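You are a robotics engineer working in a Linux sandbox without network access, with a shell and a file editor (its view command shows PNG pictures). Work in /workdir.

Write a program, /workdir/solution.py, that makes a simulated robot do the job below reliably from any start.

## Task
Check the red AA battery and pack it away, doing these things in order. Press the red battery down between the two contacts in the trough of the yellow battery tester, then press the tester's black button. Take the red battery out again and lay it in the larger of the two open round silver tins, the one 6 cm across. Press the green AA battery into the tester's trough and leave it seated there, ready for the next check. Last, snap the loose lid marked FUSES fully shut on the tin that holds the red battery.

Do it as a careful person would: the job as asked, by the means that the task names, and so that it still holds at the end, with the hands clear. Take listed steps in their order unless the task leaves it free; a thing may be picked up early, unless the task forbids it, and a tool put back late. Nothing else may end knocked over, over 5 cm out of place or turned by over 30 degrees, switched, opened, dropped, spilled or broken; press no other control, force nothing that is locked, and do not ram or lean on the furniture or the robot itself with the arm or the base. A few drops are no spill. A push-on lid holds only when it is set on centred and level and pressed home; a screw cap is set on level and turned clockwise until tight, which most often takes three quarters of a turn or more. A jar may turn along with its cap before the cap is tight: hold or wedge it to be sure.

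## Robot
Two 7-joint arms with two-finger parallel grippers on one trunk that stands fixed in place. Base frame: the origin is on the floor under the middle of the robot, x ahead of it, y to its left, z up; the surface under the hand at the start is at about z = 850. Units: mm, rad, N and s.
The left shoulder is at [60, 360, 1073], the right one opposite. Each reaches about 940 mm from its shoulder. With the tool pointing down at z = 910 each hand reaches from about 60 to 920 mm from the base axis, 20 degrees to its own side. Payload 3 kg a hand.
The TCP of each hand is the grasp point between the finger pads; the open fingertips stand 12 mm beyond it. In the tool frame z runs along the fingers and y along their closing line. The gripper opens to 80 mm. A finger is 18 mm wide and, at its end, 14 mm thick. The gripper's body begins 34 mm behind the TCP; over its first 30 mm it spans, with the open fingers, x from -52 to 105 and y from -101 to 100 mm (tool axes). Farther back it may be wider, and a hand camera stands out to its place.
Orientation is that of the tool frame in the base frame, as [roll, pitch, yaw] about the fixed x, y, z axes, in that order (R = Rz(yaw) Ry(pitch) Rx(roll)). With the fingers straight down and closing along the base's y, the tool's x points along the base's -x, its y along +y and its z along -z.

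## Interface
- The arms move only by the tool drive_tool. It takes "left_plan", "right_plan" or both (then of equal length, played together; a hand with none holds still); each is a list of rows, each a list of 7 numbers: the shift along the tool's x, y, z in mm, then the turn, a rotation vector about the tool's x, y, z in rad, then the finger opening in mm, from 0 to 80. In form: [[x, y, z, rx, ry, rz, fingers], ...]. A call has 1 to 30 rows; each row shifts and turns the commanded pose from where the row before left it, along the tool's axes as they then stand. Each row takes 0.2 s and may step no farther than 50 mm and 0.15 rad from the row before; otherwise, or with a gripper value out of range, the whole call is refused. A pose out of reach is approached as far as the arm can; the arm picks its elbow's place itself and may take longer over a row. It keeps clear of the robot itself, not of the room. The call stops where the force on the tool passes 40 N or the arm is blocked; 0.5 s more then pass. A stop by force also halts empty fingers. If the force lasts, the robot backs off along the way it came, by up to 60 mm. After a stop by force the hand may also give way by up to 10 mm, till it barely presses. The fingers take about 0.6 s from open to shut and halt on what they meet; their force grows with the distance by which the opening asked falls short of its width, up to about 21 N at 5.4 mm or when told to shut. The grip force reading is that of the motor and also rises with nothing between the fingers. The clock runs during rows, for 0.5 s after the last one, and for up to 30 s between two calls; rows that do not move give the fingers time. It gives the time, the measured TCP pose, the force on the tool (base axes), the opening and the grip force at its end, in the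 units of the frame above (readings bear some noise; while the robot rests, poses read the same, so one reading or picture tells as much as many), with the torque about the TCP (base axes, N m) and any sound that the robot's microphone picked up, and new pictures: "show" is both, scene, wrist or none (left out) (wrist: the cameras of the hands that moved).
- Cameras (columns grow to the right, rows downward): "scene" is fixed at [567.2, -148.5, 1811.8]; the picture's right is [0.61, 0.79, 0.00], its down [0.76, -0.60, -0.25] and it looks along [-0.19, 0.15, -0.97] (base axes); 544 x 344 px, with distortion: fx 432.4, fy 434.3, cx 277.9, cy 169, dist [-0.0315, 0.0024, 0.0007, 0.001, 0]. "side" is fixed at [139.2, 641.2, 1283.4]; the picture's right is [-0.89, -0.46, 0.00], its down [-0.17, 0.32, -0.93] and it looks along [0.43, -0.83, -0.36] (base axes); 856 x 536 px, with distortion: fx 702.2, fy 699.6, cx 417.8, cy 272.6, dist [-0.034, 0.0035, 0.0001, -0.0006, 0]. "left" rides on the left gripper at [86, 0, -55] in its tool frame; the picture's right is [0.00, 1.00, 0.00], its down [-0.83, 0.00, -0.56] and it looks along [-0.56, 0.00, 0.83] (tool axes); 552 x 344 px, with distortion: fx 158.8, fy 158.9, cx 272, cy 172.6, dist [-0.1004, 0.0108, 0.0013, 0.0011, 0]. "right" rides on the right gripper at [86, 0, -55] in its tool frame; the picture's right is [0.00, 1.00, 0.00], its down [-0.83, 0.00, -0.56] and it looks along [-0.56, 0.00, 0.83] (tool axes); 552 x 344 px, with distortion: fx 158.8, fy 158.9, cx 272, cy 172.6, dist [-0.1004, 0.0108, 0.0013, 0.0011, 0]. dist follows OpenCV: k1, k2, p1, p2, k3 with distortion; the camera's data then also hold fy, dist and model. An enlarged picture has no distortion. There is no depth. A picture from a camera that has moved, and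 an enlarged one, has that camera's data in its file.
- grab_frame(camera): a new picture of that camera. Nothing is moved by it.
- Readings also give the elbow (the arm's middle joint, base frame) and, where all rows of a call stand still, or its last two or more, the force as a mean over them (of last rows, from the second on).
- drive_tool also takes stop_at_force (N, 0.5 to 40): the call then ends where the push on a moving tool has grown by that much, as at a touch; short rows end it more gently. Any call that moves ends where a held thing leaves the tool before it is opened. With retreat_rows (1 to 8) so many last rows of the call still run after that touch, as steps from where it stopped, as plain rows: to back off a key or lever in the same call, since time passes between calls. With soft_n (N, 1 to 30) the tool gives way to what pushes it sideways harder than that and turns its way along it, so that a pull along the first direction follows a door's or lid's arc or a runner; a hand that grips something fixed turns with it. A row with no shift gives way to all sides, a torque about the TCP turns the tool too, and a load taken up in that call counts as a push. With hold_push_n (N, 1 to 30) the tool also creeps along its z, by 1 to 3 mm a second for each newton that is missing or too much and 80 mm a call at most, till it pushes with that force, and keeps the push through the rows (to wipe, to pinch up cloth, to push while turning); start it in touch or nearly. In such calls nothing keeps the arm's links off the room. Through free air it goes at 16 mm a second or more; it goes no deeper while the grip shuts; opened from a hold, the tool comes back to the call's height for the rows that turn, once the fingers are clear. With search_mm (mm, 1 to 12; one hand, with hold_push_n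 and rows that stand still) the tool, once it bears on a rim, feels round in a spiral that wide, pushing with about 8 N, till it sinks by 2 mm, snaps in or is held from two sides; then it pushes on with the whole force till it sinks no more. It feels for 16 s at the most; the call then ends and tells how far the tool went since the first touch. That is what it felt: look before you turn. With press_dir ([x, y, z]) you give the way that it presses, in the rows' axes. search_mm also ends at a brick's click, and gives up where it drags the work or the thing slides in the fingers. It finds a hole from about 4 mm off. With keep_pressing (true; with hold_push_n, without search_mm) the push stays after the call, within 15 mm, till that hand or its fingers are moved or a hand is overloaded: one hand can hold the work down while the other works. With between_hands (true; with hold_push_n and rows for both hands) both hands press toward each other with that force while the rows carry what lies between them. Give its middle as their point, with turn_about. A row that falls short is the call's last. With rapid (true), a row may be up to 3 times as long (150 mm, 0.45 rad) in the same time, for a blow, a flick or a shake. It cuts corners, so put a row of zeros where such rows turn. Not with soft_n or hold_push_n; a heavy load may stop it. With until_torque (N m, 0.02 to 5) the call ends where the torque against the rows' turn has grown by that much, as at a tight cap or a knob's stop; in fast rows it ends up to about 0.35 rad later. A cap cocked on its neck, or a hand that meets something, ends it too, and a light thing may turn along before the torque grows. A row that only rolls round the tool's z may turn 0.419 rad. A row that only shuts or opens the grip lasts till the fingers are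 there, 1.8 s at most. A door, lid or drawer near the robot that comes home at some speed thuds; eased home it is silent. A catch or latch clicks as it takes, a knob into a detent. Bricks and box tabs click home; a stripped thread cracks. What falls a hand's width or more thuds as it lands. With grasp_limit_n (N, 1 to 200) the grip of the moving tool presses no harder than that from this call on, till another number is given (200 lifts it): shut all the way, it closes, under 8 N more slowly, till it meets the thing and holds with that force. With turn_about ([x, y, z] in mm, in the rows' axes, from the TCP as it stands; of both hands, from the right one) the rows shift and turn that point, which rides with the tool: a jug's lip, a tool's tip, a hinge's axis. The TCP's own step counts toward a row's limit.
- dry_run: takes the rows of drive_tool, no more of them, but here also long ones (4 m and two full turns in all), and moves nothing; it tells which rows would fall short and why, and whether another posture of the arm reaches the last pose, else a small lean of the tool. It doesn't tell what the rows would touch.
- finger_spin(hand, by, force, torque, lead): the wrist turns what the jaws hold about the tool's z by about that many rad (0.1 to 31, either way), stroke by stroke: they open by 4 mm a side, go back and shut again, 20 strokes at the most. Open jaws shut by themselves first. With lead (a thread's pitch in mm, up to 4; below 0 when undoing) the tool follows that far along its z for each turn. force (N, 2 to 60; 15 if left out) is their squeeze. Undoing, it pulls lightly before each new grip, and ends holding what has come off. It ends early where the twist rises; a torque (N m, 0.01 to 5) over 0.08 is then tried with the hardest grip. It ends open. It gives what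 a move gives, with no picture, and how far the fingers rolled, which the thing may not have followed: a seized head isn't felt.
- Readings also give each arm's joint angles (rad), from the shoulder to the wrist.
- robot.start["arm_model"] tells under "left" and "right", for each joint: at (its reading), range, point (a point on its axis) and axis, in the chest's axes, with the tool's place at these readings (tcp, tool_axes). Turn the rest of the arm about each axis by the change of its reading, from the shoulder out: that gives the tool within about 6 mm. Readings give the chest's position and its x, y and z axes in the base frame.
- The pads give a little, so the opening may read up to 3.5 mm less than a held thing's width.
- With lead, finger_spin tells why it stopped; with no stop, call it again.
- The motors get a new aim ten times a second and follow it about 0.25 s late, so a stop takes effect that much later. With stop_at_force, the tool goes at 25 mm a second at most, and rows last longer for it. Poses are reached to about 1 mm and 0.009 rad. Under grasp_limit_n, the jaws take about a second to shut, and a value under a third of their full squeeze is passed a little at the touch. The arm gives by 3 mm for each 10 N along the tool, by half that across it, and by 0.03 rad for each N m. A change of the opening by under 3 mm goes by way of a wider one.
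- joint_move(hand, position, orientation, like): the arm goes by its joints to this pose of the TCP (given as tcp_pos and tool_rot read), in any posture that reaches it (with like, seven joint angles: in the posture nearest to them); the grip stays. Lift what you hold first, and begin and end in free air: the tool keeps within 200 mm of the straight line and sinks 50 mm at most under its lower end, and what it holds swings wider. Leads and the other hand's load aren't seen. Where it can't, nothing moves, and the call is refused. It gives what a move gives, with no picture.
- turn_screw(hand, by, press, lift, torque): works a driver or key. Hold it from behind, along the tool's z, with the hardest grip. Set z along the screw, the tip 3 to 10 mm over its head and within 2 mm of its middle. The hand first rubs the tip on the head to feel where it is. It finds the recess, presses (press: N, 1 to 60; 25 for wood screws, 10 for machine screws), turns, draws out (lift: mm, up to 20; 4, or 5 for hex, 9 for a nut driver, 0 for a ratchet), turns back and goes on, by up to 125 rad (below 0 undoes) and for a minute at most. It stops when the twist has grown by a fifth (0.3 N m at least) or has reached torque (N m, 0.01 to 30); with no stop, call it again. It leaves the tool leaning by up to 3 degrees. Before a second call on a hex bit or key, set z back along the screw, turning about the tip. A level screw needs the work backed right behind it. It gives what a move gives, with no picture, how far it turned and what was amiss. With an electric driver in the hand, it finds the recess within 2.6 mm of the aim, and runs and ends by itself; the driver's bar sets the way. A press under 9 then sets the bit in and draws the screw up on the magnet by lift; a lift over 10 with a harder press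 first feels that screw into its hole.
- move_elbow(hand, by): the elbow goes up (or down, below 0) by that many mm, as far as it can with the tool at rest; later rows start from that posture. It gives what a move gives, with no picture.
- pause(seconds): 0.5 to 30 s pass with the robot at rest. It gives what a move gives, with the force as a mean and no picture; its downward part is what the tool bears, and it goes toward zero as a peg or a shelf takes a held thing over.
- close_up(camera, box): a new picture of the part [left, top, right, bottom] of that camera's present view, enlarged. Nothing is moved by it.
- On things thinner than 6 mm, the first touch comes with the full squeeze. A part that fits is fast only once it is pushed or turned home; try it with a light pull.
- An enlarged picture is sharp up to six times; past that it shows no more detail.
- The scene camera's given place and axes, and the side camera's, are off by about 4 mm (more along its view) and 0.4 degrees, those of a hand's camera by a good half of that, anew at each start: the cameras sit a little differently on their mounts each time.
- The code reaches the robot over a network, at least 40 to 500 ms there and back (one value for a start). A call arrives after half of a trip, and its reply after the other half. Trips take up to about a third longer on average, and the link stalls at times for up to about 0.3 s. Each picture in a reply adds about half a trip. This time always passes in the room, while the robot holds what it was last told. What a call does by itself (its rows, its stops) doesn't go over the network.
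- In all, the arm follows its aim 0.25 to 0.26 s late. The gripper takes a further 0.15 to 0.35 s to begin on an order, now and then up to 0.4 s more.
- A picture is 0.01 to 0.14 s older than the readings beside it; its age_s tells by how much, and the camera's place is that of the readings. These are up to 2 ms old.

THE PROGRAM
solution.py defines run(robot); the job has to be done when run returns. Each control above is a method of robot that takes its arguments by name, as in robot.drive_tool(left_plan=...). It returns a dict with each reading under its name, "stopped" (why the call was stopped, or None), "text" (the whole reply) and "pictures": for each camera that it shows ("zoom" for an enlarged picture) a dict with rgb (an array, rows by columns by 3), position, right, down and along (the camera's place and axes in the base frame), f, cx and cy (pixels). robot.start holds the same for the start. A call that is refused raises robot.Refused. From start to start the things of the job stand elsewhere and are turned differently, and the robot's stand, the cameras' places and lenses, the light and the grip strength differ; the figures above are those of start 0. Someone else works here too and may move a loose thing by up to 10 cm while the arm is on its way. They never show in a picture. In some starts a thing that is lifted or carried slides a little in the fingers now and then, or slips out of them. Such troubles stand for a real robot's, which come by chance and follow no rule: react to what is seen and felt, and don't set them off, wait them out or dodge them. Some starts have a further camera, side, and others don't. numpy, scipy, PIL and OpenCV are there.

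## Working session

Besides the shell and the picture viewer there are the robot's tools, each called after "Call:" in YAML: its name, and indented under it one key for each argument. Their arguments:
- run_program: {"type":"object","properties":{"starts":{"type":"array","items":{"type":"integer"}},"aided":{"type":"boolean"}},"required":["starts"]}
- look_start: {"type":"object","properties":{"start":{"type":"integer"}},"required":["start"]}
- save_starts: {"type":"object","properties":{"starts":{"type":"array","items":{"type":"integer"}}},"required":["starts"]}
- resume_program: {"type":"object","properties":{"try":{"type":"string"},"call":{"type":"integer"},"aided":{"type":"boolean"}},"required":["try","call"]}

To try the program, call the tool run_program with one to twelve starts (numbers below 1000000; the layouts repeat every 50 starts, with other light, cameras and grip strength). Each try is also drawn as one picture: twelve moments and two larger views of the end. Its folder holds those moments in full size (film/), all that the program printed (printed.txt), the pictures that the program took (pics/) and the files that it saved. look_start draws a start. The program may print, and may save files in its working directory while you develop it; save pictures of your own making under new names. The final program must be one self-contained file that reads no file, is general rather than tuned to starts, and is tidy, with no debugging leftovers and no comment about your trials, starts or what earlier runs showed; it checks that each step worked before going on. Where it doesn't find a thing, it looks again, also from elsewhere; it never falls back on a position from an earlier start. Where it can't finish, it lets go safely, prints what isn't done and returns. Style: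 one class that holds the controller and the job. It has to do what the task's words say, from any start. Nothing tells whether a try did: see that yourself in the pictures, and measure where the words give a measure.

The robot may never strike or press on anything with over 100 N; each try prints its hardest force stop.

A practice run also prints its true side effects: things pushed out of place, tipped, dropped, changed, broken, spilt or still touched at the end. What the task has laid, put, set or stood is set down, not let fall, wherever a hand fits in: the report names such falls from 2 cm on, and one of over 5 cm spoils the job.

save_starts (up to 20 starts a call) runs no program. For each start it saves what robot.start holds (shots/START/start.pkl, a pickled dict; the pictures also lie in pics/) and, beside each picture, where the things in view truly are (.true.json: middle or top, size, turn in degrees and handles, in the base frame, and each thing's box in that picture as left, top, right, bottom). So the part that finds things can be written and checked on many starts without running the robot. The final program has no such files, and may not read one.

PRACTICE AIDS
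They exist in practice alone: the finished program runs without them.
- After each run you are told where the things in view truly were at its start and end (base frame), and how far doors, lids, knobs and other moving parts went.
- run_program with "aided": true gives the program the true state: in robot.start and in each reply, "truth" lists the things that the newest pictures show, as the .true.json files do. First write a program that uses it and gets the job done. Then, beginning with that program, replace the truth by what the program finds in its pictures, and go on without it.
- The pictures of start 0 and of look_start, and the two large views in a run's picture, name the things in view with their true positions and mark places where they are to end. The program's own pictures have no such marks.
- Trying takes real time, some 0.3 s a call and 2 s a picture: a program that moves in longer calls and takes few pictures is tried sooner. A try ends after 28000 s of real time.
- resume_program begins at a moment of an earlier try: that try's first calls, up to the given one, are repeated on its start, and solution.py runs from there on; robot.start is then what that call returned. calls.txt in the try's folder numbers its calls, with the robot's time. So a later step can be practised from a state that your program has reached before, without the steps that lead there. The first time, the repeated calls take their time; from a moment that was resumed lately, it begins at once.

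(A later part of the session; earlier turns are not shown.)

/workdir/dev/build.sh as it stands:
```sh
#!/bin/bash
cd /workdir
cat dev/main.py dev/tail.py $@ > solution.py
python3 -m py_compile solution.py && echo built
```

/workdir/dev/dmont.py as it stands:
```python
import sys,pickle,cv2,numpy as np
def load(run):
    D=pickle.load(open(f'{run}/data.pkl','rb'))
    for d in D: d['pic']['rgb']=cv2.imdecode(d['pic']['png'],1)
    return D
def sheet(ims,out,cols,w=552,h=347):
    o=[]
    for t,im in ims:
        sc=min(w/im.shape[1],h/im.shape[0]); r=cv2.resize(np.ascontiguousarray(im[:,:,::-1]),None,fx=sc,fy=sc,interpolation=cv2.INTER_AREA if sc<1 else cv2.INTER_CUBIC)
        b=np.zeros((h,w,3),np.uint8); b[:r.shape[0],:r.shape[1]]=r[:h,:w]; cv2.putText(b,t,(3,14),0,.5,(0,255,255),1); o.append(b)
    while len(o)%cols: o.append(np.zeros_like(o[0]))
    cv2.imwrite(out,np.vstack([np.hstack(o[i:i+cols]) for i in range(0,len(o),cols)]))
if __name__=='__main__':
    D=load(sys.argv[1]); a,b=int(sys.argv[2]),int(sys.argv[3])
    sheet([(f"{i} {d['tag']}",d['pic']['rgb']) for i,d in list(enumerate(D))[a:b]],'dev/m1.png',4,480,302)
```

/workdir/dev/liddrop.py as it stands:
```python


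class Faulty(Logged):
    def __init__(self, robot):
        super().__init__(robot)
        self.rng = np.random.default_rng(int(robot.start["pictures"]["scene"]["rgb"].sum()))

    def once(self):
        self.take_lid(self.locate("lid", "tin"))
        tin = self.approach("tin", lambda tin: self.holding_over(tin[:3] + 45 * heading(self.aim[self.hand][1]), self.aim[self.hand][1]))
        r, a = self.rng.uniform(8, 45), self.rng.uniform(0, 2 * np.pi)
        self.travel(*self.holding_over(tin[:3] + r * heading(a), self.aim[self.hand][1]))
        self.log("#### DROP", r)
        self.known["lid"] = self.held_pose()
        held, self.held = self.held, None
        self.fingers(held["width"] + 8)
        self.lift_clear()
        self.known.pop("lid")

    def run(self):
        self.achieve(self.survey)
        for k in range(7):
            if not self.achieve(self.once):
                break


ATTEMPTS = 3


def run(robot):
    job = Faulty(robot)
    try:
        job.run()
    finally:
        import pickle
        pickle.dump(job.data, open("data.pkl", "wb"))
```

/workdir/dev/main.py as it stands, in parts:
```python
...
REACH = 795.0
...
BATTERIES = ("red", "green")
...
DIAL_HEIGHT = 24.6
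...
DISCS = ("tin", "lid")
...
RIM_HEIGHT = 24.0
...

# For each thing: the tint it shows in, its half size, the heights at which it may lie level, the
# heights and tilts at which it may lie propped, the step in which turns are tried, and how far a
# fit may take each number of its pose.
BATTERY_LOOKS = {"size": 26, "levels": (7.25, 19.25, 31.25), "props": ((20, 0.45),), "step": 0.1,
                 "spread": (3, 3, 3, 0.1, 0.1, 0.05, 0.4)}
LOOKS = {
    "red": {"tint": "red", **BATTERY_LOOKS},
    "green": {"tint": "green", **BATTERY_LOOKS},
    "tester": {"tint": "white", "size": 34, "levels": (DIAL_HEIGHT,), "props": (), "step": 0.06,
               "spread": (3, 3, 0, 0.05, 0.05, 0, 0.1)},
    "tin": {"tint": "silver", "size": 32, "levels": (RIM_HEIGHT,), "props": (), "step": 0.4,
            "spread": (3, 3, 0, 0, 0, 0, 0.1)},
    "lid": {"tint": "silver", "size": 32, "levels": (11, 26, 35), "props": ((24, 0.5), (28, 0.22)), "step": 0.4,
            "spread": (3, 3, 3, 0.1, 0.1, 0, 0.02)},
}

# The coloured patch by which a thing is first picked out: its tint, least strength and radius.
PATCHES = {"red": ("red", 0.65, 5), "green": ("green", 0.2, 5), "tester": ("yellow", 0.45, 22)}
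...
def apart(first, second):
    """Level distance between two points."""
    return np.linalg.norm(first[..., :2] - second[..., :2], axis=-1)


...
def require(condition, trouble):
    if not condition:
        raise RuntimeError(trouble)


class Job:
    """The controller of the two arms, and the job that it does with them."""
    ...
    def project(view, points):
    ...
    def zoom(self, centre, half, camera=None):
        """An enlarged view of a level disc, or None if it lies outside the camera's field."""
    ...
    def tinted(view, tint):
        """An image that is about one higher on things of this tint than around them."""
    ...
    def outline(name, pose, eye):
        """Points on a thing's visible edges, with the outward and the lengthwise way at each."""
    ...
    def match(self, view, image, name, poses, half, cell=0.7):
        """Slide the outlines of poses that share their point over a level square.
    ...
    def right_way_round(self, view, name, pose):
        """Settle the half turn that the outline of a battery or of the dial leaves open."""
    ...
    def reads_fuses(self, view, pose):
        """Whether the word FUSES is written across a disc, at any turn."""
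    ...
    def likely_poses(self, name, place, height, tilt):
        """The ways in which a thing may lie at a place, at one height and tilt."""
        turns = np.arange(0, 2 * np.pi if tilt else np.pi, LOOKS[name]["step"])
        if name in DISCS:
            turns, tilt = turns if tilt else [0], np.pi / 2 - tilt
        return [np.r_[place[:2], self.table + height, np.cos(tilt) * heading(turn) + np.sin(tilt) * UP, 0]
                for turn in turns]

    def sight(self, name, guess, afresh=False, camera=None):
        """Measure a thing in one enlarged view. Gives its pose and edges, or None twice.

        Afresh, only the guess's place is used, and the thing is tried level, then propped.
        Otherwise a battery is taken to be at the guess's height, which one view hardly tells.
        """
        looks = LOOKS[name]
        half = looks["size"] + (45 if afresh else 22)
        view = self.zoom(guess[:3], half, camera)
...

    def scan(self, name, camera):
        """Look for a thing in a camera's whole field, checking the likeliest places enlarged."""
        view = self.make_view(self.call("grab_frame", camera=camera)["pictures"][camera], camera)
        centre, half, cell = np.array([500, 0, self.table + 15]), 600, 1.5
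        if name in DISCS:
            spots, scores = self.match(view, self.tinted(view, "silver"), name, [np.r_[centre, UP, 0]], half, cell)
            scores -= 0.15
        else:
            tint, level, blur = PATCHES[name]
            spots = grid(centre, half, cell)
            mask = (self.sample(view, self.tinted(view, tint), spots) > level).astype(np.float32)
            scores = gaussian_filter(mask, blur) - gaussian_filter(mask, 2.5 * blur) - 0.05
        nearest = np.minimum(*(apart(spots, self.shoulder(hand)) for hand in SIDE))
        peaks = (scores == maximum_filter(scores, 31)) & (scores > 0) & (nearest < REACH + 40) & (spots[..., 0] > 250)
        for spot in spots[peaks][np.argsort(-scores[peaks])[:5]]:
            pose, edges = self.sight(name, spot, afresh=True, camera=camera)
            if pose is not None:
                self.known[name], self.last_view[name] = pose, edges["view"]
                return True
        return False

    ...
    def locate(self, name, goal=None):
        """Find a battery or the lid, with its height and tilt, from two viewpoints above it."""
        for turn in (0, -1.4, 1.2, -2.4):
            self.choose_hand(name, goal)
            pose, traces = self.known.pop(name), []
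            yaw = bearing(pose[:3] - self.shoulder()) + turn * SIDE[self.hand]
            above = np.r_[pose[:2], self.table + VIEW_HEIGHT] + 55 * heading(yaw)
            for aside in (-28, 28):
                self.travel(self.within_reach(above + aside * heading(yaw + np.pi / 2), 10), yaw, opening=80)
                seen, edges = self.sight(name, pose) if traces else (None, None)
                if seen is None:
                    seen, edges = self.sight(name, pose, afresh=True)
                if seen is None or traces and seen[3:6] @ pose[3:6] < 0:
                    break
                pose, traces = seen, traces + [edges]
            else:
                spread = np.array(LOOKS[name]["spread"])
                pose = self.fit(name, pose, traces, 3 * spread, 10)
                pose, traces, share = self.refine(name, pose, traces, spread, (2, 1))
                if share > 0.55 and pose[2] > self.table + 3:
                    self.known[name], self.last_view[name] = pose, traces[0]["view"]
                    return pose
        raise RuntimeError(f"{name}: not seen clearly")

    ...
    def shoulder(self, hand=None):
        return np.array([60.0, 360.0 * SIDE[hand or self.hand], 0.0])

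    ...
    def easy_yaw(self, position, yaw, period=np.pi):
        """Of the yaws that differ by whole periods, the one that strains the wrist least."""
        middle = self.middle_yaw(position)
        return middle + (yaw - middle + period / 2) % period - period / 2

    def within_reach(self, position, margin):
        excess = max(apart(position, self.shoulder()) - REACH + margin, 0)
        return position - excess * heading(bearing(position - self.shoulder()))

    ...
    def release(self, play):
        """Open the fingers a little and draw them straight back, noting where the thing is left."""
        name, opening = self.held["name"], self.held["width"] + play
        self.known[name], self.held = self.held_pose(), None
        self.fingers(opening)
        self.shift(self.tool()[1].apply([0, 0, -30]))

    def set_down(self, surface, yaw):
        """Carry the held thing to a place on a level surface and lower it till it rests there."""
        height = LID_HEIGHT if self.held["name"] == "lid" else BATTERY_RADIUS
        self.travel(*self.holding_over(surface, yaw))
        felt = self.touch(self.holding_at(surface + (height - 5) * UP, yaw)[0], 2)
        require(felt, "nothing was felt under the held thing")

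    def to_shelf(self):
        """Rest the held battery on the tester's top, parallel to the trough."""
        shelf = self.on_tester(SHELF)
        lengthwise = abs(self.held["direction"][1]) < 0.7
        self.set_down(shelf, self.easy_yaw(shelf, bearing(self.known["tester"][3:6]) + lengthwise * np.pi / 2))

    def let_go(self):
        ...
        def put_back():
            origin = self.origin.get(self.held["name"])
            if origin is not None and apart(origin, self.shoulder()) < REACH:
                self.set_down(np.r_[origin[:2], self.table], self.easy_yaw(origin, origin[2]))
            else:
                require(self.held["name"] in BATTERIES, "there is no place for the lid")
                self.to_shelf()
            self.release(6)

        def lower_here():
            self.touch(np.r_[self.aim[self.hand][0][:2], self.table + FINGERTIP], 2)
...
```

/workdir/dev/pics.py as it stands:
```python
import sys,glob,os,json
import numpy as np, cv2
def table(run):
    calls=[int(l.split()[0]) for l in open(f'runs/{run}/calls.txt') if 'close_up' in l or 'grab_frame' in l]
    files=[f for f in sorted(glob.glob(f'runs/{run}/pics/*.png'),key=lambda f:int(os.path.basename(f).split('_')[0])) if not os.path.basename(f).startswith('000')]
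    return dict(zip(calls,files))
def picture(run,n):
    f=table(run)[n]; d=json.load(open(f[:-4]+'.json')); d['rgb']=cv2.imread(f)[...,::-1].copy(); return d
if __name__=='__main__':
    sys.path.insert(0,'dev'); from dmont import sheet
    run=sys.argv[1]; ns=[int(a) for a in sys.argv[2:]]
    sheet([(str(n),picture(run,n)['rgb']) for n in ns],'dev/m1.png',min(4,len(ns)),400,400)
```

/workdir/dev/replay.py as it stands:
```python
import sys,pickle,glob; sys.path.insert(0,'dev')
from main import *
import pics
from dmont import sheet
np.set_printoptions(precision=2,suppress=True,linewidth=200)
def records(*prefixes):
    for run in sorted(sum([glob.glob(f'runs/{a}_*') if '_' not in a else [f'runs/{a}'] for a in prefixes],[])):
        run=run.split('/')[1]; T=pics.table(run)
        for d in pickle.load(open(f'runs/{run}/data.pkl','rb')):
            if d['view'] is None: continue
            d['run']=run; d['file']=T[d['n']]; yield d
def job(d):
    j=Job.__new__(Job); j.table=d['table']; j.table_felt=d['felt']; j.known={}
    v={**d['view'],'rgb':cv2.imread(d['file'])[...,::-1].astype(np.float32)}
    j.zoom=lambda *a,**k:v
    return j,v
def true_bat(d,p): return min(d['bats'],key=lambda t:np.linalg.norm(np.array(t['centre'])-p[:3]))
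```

```bash
cd /workdir; for s in 24 26 21 12; do echo == $s; grep -E "locate lid|stereo|!!!!|####" runs/024_start$s/log.txt | sed -E 's/ +/ /g; s/sight once>//' | cut -c1-120 | head -24; done
```

```text
== 24
 27 locate lid afresh [ 539.51 -210.05 860.42 -0.01 -0.02 1. -0. ] 0.9 dT [-0.49 -0.05 4.42]
 29 locate lid [ 539.38 -209.54 861.11 0. -0. 1. -0. ] 1.0 dT [-0.62 0.46 5.11]
 stereo lid [ 539.64 -209.7 859.7 -0.01 -0. 1. 0.2 ] 0.95 dT [-0.36 0.3 3.7 ]
#### DROP 26.11486002358356
 46 locate lid afresh [ 664.75 -286.84 876.98 0.21 -0.51 0.84 0. ] 0.94 dT [ 0.75 -2.84 4.98]
 48 locate lid [ 664.76 -286.01 875.78 0.2 -0.49 0.85 0. ] 0.81 dT [ 0.76 -2.01 3.78]
 stereo lid [ 665.07 -286.21 874.9 0.2 -0.49 0.85 0.26] 0.81 dT [ 1.07 -2.21 2.9 ]
!!!! RuntimeError('lid: put down to be taken afresh')
 58 locate lid afresh [ 533.42 -211.6 860.21 -0. -0.03 1. -0. ] 0.88 dT [-0.58 -0.6 4.21]
 60 locate lid [ 533. -210.93 860.93 -0.01 0.01 1. -0. ] 1.0 dT [-1. 0.07 4.93]
 stereo lid [ 533.28 -211.14 859.6 -0.02 0. 1. 0.23] 0.89 dT [-0.72 -0.14 3.6 ]
#### DROP 16.202889530062684
 87 locate lid afresh NONE at [ 650.91 -231.98 876.74] 0.72 
105 locate lid afresh NONE at [ 653.59 -232.28 875.85] 0.6 
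123 locate lid afresh NONE at [ 651.64 -229.02 877.97] 0.67 
157 locate lid afresh NONE at [ 650. -228.38 879.29] 0.63 
!!!! RuntimeError('lid: not seen clearly')
176 locate lid afresh NONE at [ 652.27 -228.72 877.91] 0.61 
194 locate lid afresh NONE at [ 653.57 -232.24 875.86] 0.58 
212 locate lid afresh NONE at [ 651.66 -229.44 877.72] 0.64 
245 locate lid afresh NONE at [ 649.89 -228.48 879.12] 0.58 
!!!! RuntimeError('lid: not seen clearly')
264 locate lid afresh NONE at [ 652.29 -228.92 877.35] 0.69 
282 locate lid afresh NONE at [ 653.54 -232.29 875.72] 0.59 
== 26
 28 locate lid afresh [ 590.09 -260.17 861.01 -0.01 -0.01 1. -0. ] 0.9 dT [ 0.09 -0.17 5.01]
 30 locate lid [ 589.87 -259.34 861.54 -0. 0.01 1. -0. ] 1.0 dT [-0.13 0.66 5.54]
 stereo lid [ 590.26 -259.64 859.62 -0.02 0.01 1. 0.32] 0.92 dT [0.26 0.36 3.62]
#### DROP 27.07030427783784
 58 locate lid afresh NONE at [ 668.44 -207.98 877.79] 0.72 
 77 locate lid afresh NONE at [ 670.33 -209.1 873.74] 0.72 
 96 locate lid afresh NONE at [ 666.96 -205.05 881.09] 0.72 
101 locate lid afresh NONE at [ 667.95 -209.3 874.4 ] 0.72 
!!!! RuntimeError('lid: not seen clearly')
122 locate lid afresh NONE at [ 666.42 -206.69 876.87] 0.72 
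141 locate lid afresh NONE at [ 667.82 -208.52 873.99] 0.72 
160 locate lid afresh NONE at [ 667.01 -205.36 880.54] 0.7 
165 locate lid afresh NONE at [ 667.79 -209.46 874.93] 0.72 
!!!! RuntimeError('lid: not seen clearly')
186 locate lid afresh NONE at [ 666.57 -206.58 876.39] 0.72 
205 locate lid afresh NONE at [ 667.58 -208.16 874.21] 0.72 
224 locate lid afresh NONE at [ 666.88 -204.97 881.25] 0.69 
229 locate lid afresh NONE at [ 667.94 -209.86 875.49] 0.72 
!!!! RuntimeError('lid: not seen clearly')
== 21
 28 locate lid afresh [ 540.06 -260.55 860.79 -0.01 0. 1. -0. ] 0.93 dT [ 0.06 -0.55 4.79]
 30 locate lid [ 539.61 -260.42 861.46 -0. -0. 1. -0. ] 1.0 dT [-0.39 -0.42 5.46]
 stereo lid [ 539.94 -260.47 860.51 -0.01 0.01 1. 0.13] 0.93 dT [-0.06 -0.47 4.51]
#### DROP 28.76837028616893
 43 locate lid afresh [ 429.83 -237.65 877.77 0. -0.09 1. -0. ] 0.78 dT [ 0.83 -0.65 6.77]
 45 locate lid [ 443.43 -214.53 870.11 0.01 -0. 1. -0. ] 0.58 dT [14.43 22.47 -0.89]
 stereo lid [ 433.23 -233.12 875.52 0.06 -0.33 0.94 4.09] 0.13 dT [4.23 3.88 4.52]
 50 locate lid afresh [ 428.71 -240.42 877.37 -0.26 -0.49 0.83 -0. ] 0.83 dT [-0.29 -3.42 6.37]
 52 locate lid [ 428.22 -240.18 876. -0.27 -0.45 0.85 -0. ] 0.97 dT [-0.78 -3.18 5. ]
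 stereo lid [ 428.45 -240.26 875.85 -0.25 -0.48 0.84 0.11] 0.83 dT [-0.55 -3.26 4.85]
!!!! RuntimeError('lid: put down to be taken afresh')
 62 locate lid afresh [ 545.69 -253.99 861.2 -0. 0.01 1. -0. ] 0.94 dT [-0.31 -0.99 5.2 ]
 64 locate lid [ 545.46 -253.44 861.38 0.01 -0. 1. -0. ] 1.0 dT [-0.54 -0.44 5.38]
 stereo lid [ 545.93 -253.58 859.7 -0.01 0.01 1. 0.27] 0.93 dT [-0.07 -0.58 3.7 ]
#### DROP 41.05686897599643
!!!! RuntimeError('lid: not found')
!!!! RuntimeError('lid: not found')
!!!! RuntimeError('lid: not found')
== 12
 29 locate lid afresh [ 638.22 -210.91 860.85 0.01 -0. 1. -0. ] 0.92 dT [-1.78 -0.91 4.85]
 31 locate lid [ 638.4 -210.56 861.85 0. -0. 1. -0. ] 0.99 dT [-1.6 -0.56 5.85]
 stereo lid [ 638.4 -210.63 860.66 -0.01 0.01 1. 0.12] 0.89 dT [-1.6 -0.63 4.66]
#### DROP 36.84731409463062
 60 locate lid afresh NONE at [ 600.66 -104.4 876.19] 0.58 
 79 locate lid afresh NONE at [ 597.42 -104.3 877.66] 0.65 
 98 locate lid afresh NONE at [ 600.84 -104.45 876.43] 0.7 
175 locate lid afresh NONE at [ 601.36 -102.53 884.57] 0.74 
!!!! RuntimeError('lid: not seen clearly')
180 locate lid afresh NONE at [ 598.25 -104.68 877.97] 0.59 
193 locate lid afresh NONE at [ 602.04 -104.98 877.98] 0.72 
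240 locate lid afresh NONE at [ 601.87 -101.52 878.76] 0.59 
251 locate lid afresh [ 598.48 -104.79 878.15 0.01 0.22 0.98 -0. ] 0.81 dT [-1.52 1.21 6.15]
253 locate lid [ 602.59 -105.8 876.97 0.49 0.21 0.85 -0. ] 0.7 dT [2.59 0.2 4.97]
 stereo lid [ 601.66 -105.34 875.19 0.48 0.21 0.85 0.39] 0.69 dT [1.66 0.66 3.19]
!!!! RuntimeError('lid: put down to be taken afresh')
262 locate lid afresh NONE at [ 601.79 -105.4 875.09] 0.61 
275 locate lid afresh NONE at [ 601.62 -105.02 877.55] 0.7 
!!!! RuntimeError('lid: not found')
```

```bash
cd /workdir; cat > dev/t_lid2.py <<'E'
from replay import *
sel=[('024_start24',87),('024_start24',105),('024_start24',123),('024_start24',157),('024_start26',58),('024_start26',77),('024_start26',96),('024_start26',101),('024_start12',60),('024_start12',79),('024_start12',98),('024_start12',175)]
out=[]
for d in records('024'):
    if (d['run'],d['n']) not in sel: continue
    j,v=job(d); R=[]
    def refine(*a):
        r=Job.refine(j,*a); R.append(r); return r
    j.refine=refine
    j.sight(d['name'],d['guess'],True)
    im=v['rgb'].astype(np.uint8).copy()
    t=d['truth']['fuse tin lid']
    print(d['run'],d['n'],t['centre'],t['tilt'],[(r[0][:6],round(r[2],2),j.reads_fuses(v,r[0])) for r in R])
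    for r,c in zip(R,((255,0,0),(0,255,0))):
        for p in j.project(v,j.outline('lid',r[0],v['eye'])[0])[::3]: cv2.circle(im,tuple(np.int32(p)),1,c,-1)
    c=np.int32(j.project(v,np.array(t['centre'],float))); h=130
    im=cv2.copyMakeBorder(im,h,h,h,h,0)[c[1]:c[1]+2*h,c[0]:c[0]+2*h]
    out.append((f"{d['run'][-2:]} {d['n']}",cv2.resize(im,(380,380))))
sheet(out,'dev/m1.png',4,380,380)
E
python3 dev/t_lid2.py
```

```text
024_start12 60 [600.0, -106.0, 872.0] 32 [(array([ 575.14, -116.1 ,  869.56,    0.04,   -0.04,    1.  ]), np.float64(0.71), False), (array([ 577.59, -115.69,  879.85,   -0.03,    0.19,    0.98]), np.float64(0.58), False)]
024_start12 79 [600.0, -106.0, 872.0] 32 [(array([ 579.15, -115.6 ,  874.67,    0.11,    0.11,    0.99]), np.float64(0.61), False), (array([ 573.09, -117.28,  869.13,   -0.03,   -0.06,    1.  ]), np.float64(0.65), False)]
024_start12 98 [600.0, -106.0, 872.0] 32 [(array([ 576.09, -116.38,  870.55,    0.03,    0.03,    1.  ]), np.float64(0.7), False), (array([ 576.1 , -116.35,  870.59,    0.04,    0.03,    1.  ]), np.float64(0.7), False)]
024_start12 175 [600.0, -106.0, 872.0] 32 [(array([ 575.65, -116.91,  871.7 ,   -0.  ,   -0.01,    1.  ]), np.float64(0.6), False), (array([ 598.28, -104.44,  878.31,   -0.07,    0.23,    0.97]), np.float64(0.74), False)]
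024_start24 87 [653.0, -233.0, 872.0] 32 [(array([ 653.45, -259.28,  873.39,    0.11,   -0.05,    0.99]), np.float64(0.68), False), (array([ 653.46, -259.27,  873.77,    0.11,   -0.06,    0.99]), np.float64(0.72), False)]
024_start24 105 [653.0, -233.0, 872.0] 32 [(array([ 652.38, -259.17,  873.04,   -0.09,   -0.03,    1.  ]), np.float64(0.64), False), (array([ 653.66, -257.21,  883.64,   -0.24,   -0.05,    0.97]), np.float64(0.6), False)]
024_start24 123 [653.0, -233.0, 872.0] 32 [(array([ 653.16, -258.51,  873.66,    0.07,    0.01,    1.  ]), np.float64(0.66), False), (array([ 652.51, -230.01,  876.34,    0.03,    0.52,    0.85]), np.float64(0.67), True)]
024_start24 157 [653.0, -233.0, 872.0] 32 [(array([ 652.36, -258.98,  871.85,   -0.05,    0.03,    1.  ]), np.float64(0.67), False), (array([ 653.34, -230.12,  875.03,   -0.02,    0.5 ,    0.86]), np.float64(0.63), True)]
024_start26 58 [668.0, -211.0, 869.0] 27 [(array([ 691.33, -246.2 ,  870.54,    0.01,   -0.02,    1.  ]), np.float64(0.72), False), (array([ 691.33, -246.19,  870.53,    0.01,   -0.02,    1.  ]), np.float64(0.72), False)]
024_start26 77 [668.0, -211.0, 869.0] 27 [(array([ 689.34, -245.94,  870.9 ,   -0.07,    0.05,    1.  ]), np.float64(0.72), False), (array([ 691.31, -245.61,  870.59,    0.21,    0.1 ,    0.97]), np.float64(0.72), False)]
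024_start26 96 [668.0, -211.0, 869.0] 27 [(array([ 691.34, -247.15,  871.2 ,    0.02,   -0.03,    1.  ]), np.float64(0.72), False), (array([ 691.36, -247.18,  871.18,    0.02,   -0.03,    1.  ]), np.float64(0.72), False)]
024_start26 101 [668.0, -211.0, 869.0] 27 [(array([ 689.76, -247.55,  869.89,    0.  ,    0.02,    1.  ]), np.float64(0.72), False), (array([ 689.76, -247.56,  869.82,    0.  ,    0.02,    1.  ]), np.float64(0.72), False)]
```

View /workdir/dev/m1.png

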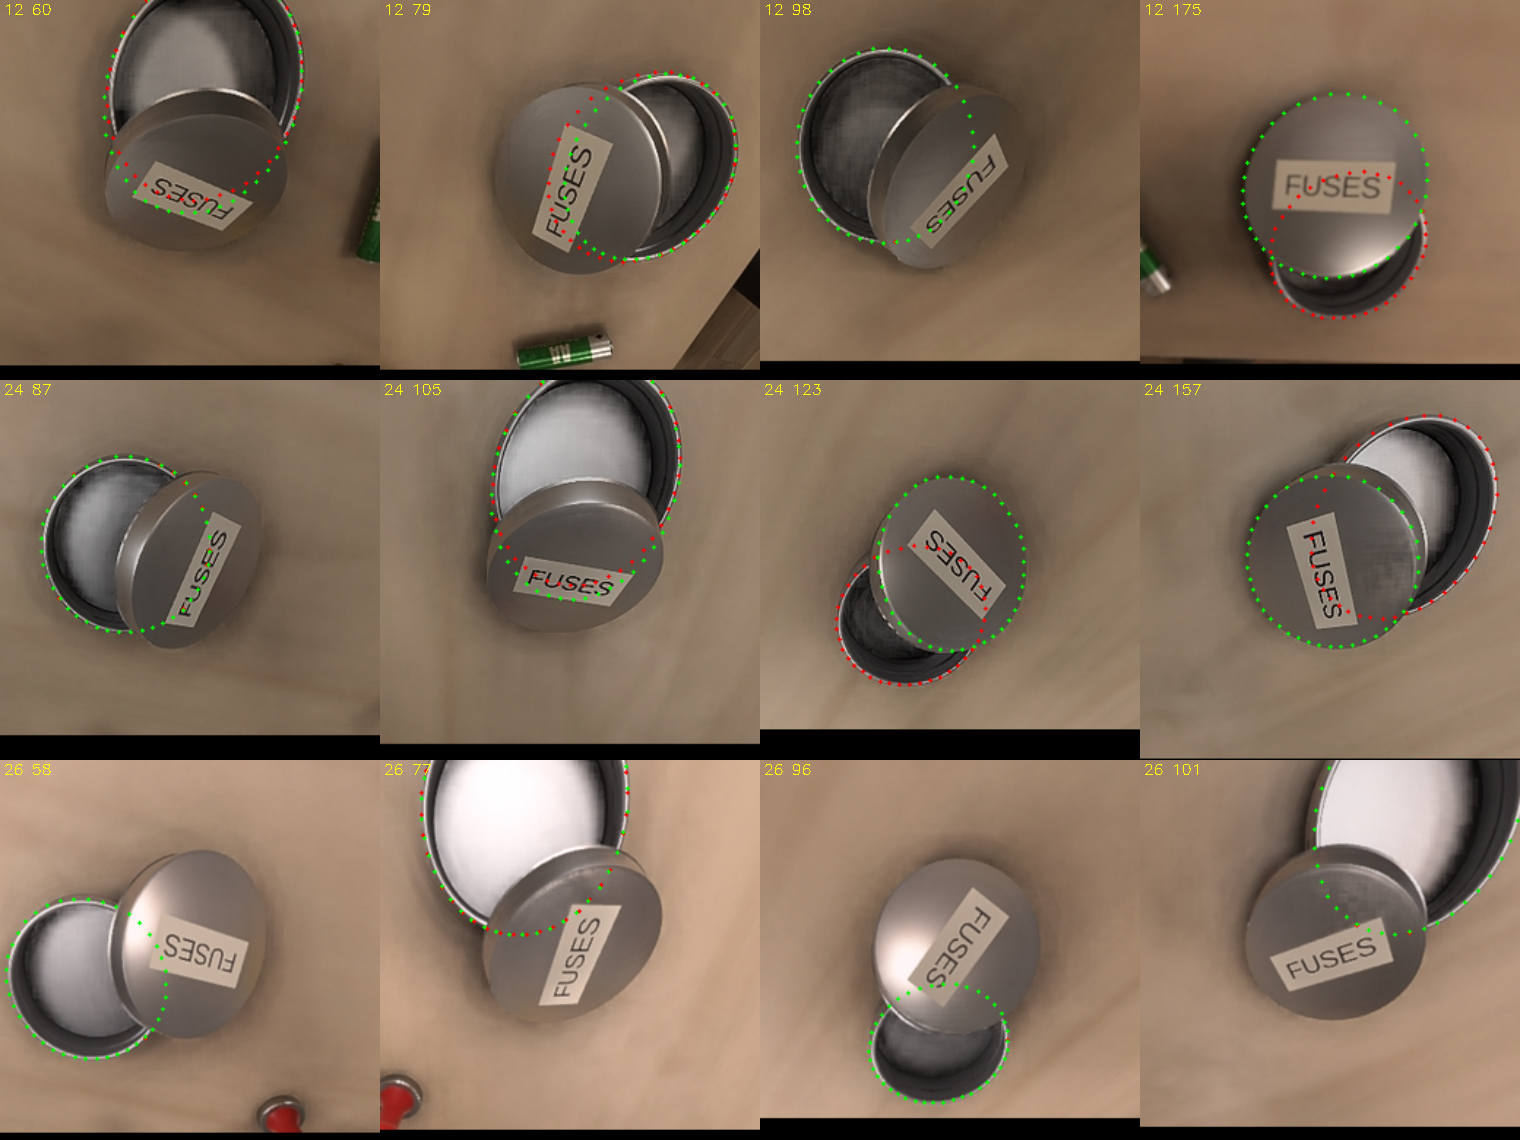

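```bash
cd /workdir; cp dev/main.py dev/main_v2.py; python3 - <<'E'
s=open('dev/main.py').read()
a=s.index('    def sight(self, name, guess'); b=s.index('    def scan(self')
new='''    def candidates(self, view, image, name, groups, half, within):
        """Give the poses that match best, each at another place, within a distance of the groups' point."""
        results = [self.match(view, image, name, group, half) for group in groups]
        poses = np.vstack([result[0].reshape(-1, 7) for result in results])
        scores = np.concatenate([result[1].ravel() for result in results])
        scores[apart(poses, groups[0][0]) > within] = 0
        for _ in range(3 if name == "lid" else 1):
            if scores.max() > 0.22:
                pose = poses[scores.argmax()]
                scores[apart(poses, pose) < 15] = 0
                yield pose

    def sight(self, name, guess, afresh=False, camera=None):
        """Measure a thing in one enlarged view. Gives its pose and edges, or None twice.

        Afresh, only the guess's place is used, and the thing is tried level, then propped.
        Otherwise a battery is taken to be at the guess's height, which one view hardly tells.
        """
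        looks = LOOKS[name]
        half = looks["size"] + (45 if afresh else 22)
        view = self.zoom(guess[:3], half, camera)
        if view is None:
            return None, None
        image = self.tinted(view, looks["tint"])
        spread = np.array(looks["spread"], float)
        if not self.table_felt:
            spread[2] = 10
        if afresh:
            doubts = (-20, 0, 20) if name == "tester" and not self.table_felt else (0,)
            level = [(height + doubt, 0) for height in looks["levels"] for doubt in doubts]
            rounds = [[self.likely_poses(name, guess, *rest) for rest in rests] for rests in (level, looks["props"])]
        else:
            spread[2] *= name not in BATTERIES
            heights = guess[2] - np.array((0, 2, 4, 6) if name == "lid" and self.held else (0,))
            heights = [self.table + looks["levels"][0]] if name in ("tester", "tin") and self.table_felt else heights
            rounds = [[[np.r_[guess[:2], height, guess[3:]]] for height in heights]]
        for groups, needed in zip(filter(None, rounds), looks["shares"] if afresh else (0.55,)):
            for pose in self.candidates(view, image, name, groups, half, half if afresh else 22):
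                pose = self.right_way_round(view, name, pose) if afresh else pose
                pose, (edges,), share = self.refine(name, pose, [{"view": view, "image": image}], spread, (4, 2, 1))
                if share >= needed and (not afresh or self.looks_like(name, view, pose)):
                    return pose, edges
        return None, None

    def looks_like(self, name, view, pose):
        """Tell the lid from the tin by its label, and a battery from thinner things of its colour."""
        return self.reads_fuses(view, pose) == (name == "lid") if name in DISCS else pose[6] > -1.2

'''
s=s[:a]+new+s[b:]
a=s.index('# For each thing: the tint'); b=s.index('# The coloured patch')
s=s[:a]+'''# For each thing: the tint it shows in, its half size, the heights at which it may lie level, the
# heights and tilts at which it may lie propped, the share of its outline that must be seen when
# level and when propped, the step in which turns are tried, and how far a fit may take its pose.
BATTERY_LOOKS = {"size": 26, "levels": (7.25, 19.25, 31.25), "props": ((20, 0.45),),
                 "shares": (0.68, 0.75), "step": 0.1, "spread": (3, 3, 3, 0.1, 0.1, 0.05, 0.4)}
LOOKS = {
    "red": {"tint": "red", **BATTERY_LOOKS},
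    "green": {"tint": "green", **BATTERY_LOOKS},
    "tester": {"tint": "white", "size": 34, "levels": (DIAL_HEIGHT,), "props": (),
               "shares": (0.68,), "step": 0.06, "spread": (3, 3, 0, 0.05, 0.05, 0, 0.1)},
    "tin": {"tint": "silver", "size": 32, "levels": (RIM_HEIGHT,), "props": (),
            "shares": (0.68,), "step": 0.4, "spread": (3, 3, 0, 0, 0, 0, 0.1)},
    "lid": {"tint": "silver", "size": 32, "levels": (11, 26, 35), "props": ((25, 0.52), (28, 0.22)),
            "shares": (0.75, 0.5), "step": 0.3, "spread": (3, 3, 3, 0.1, 0.1, 0, 0.02)},
}

'''+s[b:]
open('dev/main.py','w').write(s)
E
cat > dev/t_lid3.py <<'E'
from replay import *
from multiprocessing import Pool
import time
def one(d):
    j,v=job(d); j.held=d['held']; R=[]
    def refine(*a):
        r=Job.refine(j,*a); R.append(r); return r
    j.refine=refine; t0=time.process_time()
    p,e=j.sight(d['name'],d['guess'],d['afresh'])
    t=d['truth']['fuse tin lid']
    return f"{d['run'][-2:]} {d['n']:3d} {'A' if d['afresh'] else '-'} tilt {t['tilt']:2.0f} was {d['pose'] is not None:d} t{time.process_time()-t0:.1f} " + (f"d {p[:3]-t['centre']} tilt {np.degrees(np.arccos(p[5])):.0f} share {R[-1][2]:.2f} n{len(R)}" if p is not None else 'NONE '+' '.join(f"{apart(r[0],np.array(t['centre'])):.0f}/{r[2]:.2f}" for r in R))
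if __name__=='__main__':
    D=[d for d in records(*sys.argv[1:]) if d['name']=='lid' and 'scan' not in d['chain'] and d['truth']['fuse tin lid']['tilt']>5]
    for l in Pool(2).map(one,D): print(l)
E
OMP_NUM_THREADS=1 OPENBLAS_NUM_THREADS=1 python3 dev/t_lid3.py 024
```

```text
12  60 A tilt 32 was 0 t0.9 d [1.25 0.61 3.63] tilt 33 share 0.55 n4
12  79 A tilt 32 was 0 t1.0 d [-1.87 -4.31  3.71] tilt 28 share 0.79 n4
12  98 A tilt 32 was 0 t1.1 d [1.62 1.   4.5 ] tilt 32 share 0.53 n4
12 175 A tilt 32 was 0 t1.0 NONE 27/0.60 2/0.76 2/0.76 27/0.60
12 180 A tilt 32 was 0 t1.2 d [1.74 0.61 4.46] tilt 33 share 0.53 n4
12 193 A tilt 32 was 0 t1.0 d [2.64 0.89 5.07] tilt 32 share 0.72 n4
12 240 A tilt 32 was 0 t0.8 d [2.05 0.   4.61] tilt 33 share 0.53 n4
12 251 A tilt 32 was 1 t0.3 d [-1.52  1.2   6.05] tilt 13 share 0.81 n2
12 253 - tilt 32 was 1 t0.1 d [2.59 0.2  4.97] tilt 32 share 0.70 n1
12 262 A tilt 32 was 0 t1.0 NONE 24/0.61 6/0.20 24/0.61 2/0.48
12 275 A tilt 32 was 0 t0.9 d [1.63 0.54 4.52] tilt 32 share 0.70 n3
21  43 A tilt 32 was 1 t0.2 d [ 0.83 -0.65  6.77] tilt 5 share 0.78 n1
21  45 - tilt 32 was 1 t0.1 d [14.19 22.26 -0.58] tilt 1 share 0.60 n1
21  50 A tilt 32 was 1 t1.0 d [-0.29 -3.41  6.37] tilt 34 share 0.83 n4
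21  52 - tilt 32 was 1 t0.1 d [-0.78 -3.18  5.  ] tilt 32 share 0.97 n1
24  46 A tilt 32 was 1 t0.2 d [ 0.75 -2.84  4.98] tilt 33 share 0.94 n1
24  48 - tilt 32 was 1 t0.1 d [ 0.76 -2.01  3.78] tilt 32 share 0.81 n1
24  87 A tilt 32 was 0 t1.2 NONE 26/0.68 5/0.26 11/0.16 26/0.70 3/0.45
24 105 A tilt 32 was 0 t1.1 NONE 26/0.64 4/0.37 24/0.60 3/0.45
24 123 A tilt 32 was 0 t0.9 d [-0.49  3.01  4.31] tilt 32 share 0.66 n3
24 157 A tilt 32 was 0 t0.8 d [0.32 2.89 3.04] tilt 30 share 0.63 n3
24 176 A tilt 32 was 0 t1.2 NONE 26/0.70 4/0.35 4/0.20 24/0.62 3/0.47
24 194 A tilt 32 was 0 t1.1 NONE 26/0.69 3/0.41 24/0.57 3/0.47
24 212 A tilt 32 was 0 t0.8 d [-0.45  2.91  4.62] tilt 32 share 0.64 n3
24 245 A tilt 32 was 0 t0.8 d [0.38 2.67 3.08] tilt 30 share 0.58 n3
24 264 A tilt 32 was 0 t1.1 NONE 26/0.68 4/0.28 16/0.21 25/0.62 3/0.42
24 282 A tilt 32 was 0 t0.9 NONE 26/0.69 4/0.37 24/0.59 3/0.45
24 300 A tilt 32 was 0 t0.9 d [-0.58  2.85  4.62] tilt 32 share 0.65 n3
24 319 A tilt 32 was 0 t0.8 d [0.46 2.73 3.1 ] tilt 31 share 0.64 n3
26  58 A tilt 27 was 0 t0.9 d [-0.36  2.65  3.39] tilt 27 share 0.52 n4
26  77 A tilt 27 was 0 t0.8 NONE 41/0.72 41/0.72 2/0.44
26  96 A tilt 27 was 0 t1.0 d [-0.18  1.7   5.72] tilt 23 share 0.70 n5
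26 101 A tilt 27 was 0 t0.9 d [-0.25  1.83  4.12] tilt 27 share 0.59 n4
26 122 A tilt 27 was 0 t0.9 d [-0.58  2.44  3.84] tilt 27 share 0.55 n4
26 141 A tilt 27 was 0 t0.9 d [-0.41  2.21  4.11] tilt 27 share 0.52 n3
26 160 A tilt 27 was 0 t1.0 d [-0.07  1.22  6.18] tilt 21 share 0.69 n5
26 165 A tilt 27 was 0 t0.8 d [-0.5   1.8   3.75] tilt 27 share 0.60 n4
26 186 A tilt 27 was 0 t0.9 d [-0.25  2.42  4.34] tilt 26 share 0.57 n4
26 205 A tilt 27 was 0 t0.7 d [-0.3   2.09  4.2 ] tilt 27 share 0.52 n3
26 224 A tilt 27 was 0 t0.9 d [-0.17  1.31  5.89] tilt 21 share 0.68 n4
26 229 A tilt 27 was 0 t0.8 d [-0.39  1.8   4.05] tilt 26 share 0.62 n4
```

```bash
cd /workdir; python3 - <<'E'
s=open('dev/main.py').read()
def rep(old,new):
    global s
    assert s.count(old)==1,old
    s=s.replace(old,new)
rep('"shares": (0.75, 0.5)','"shares": (0.75, 0.4)')
rep('''                if share > 0.55 and pose[2] > self.table + 3:''','''                if share > min(0.55, *LOOKS[name]["shares"]) and pose[2] > self.table + 3:''')
rep('''            origin = self.origin.get(self.held["name"])
            if origin is not None and apart(origin, self.shoulder()) < REACH:
                self.set_down(np.r_[origin[:2], self.table], self.easy_yaw(origin, origin[2]))
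            else:
                require(self.held["name"] in BATTERIES, "there is no place for the lid")
                self.to_shelf()
            self.release(6)
''','''            origin = self.origin.get(self.held["name"])
            if self.held["name"] in BATTERIES and (origin is None or apart(origin, self.shoulder()) > REACH):
                self.to_shelf()
            else:
                require(origin is not None, "there is no place for the lid")
                place = self.within_reach(np.r_[origin[:2], self.table], 0)
                self.set_down(place, self.easy_yaw(place, origin[2]))
            self.release(6)
''')
open('dev/main.py','w').write(s)
E
sed -i 's/range(7)/range(5)/' dev/liddrop.py; dev/build.sh dev/liddrop.py
```

```text
built
```

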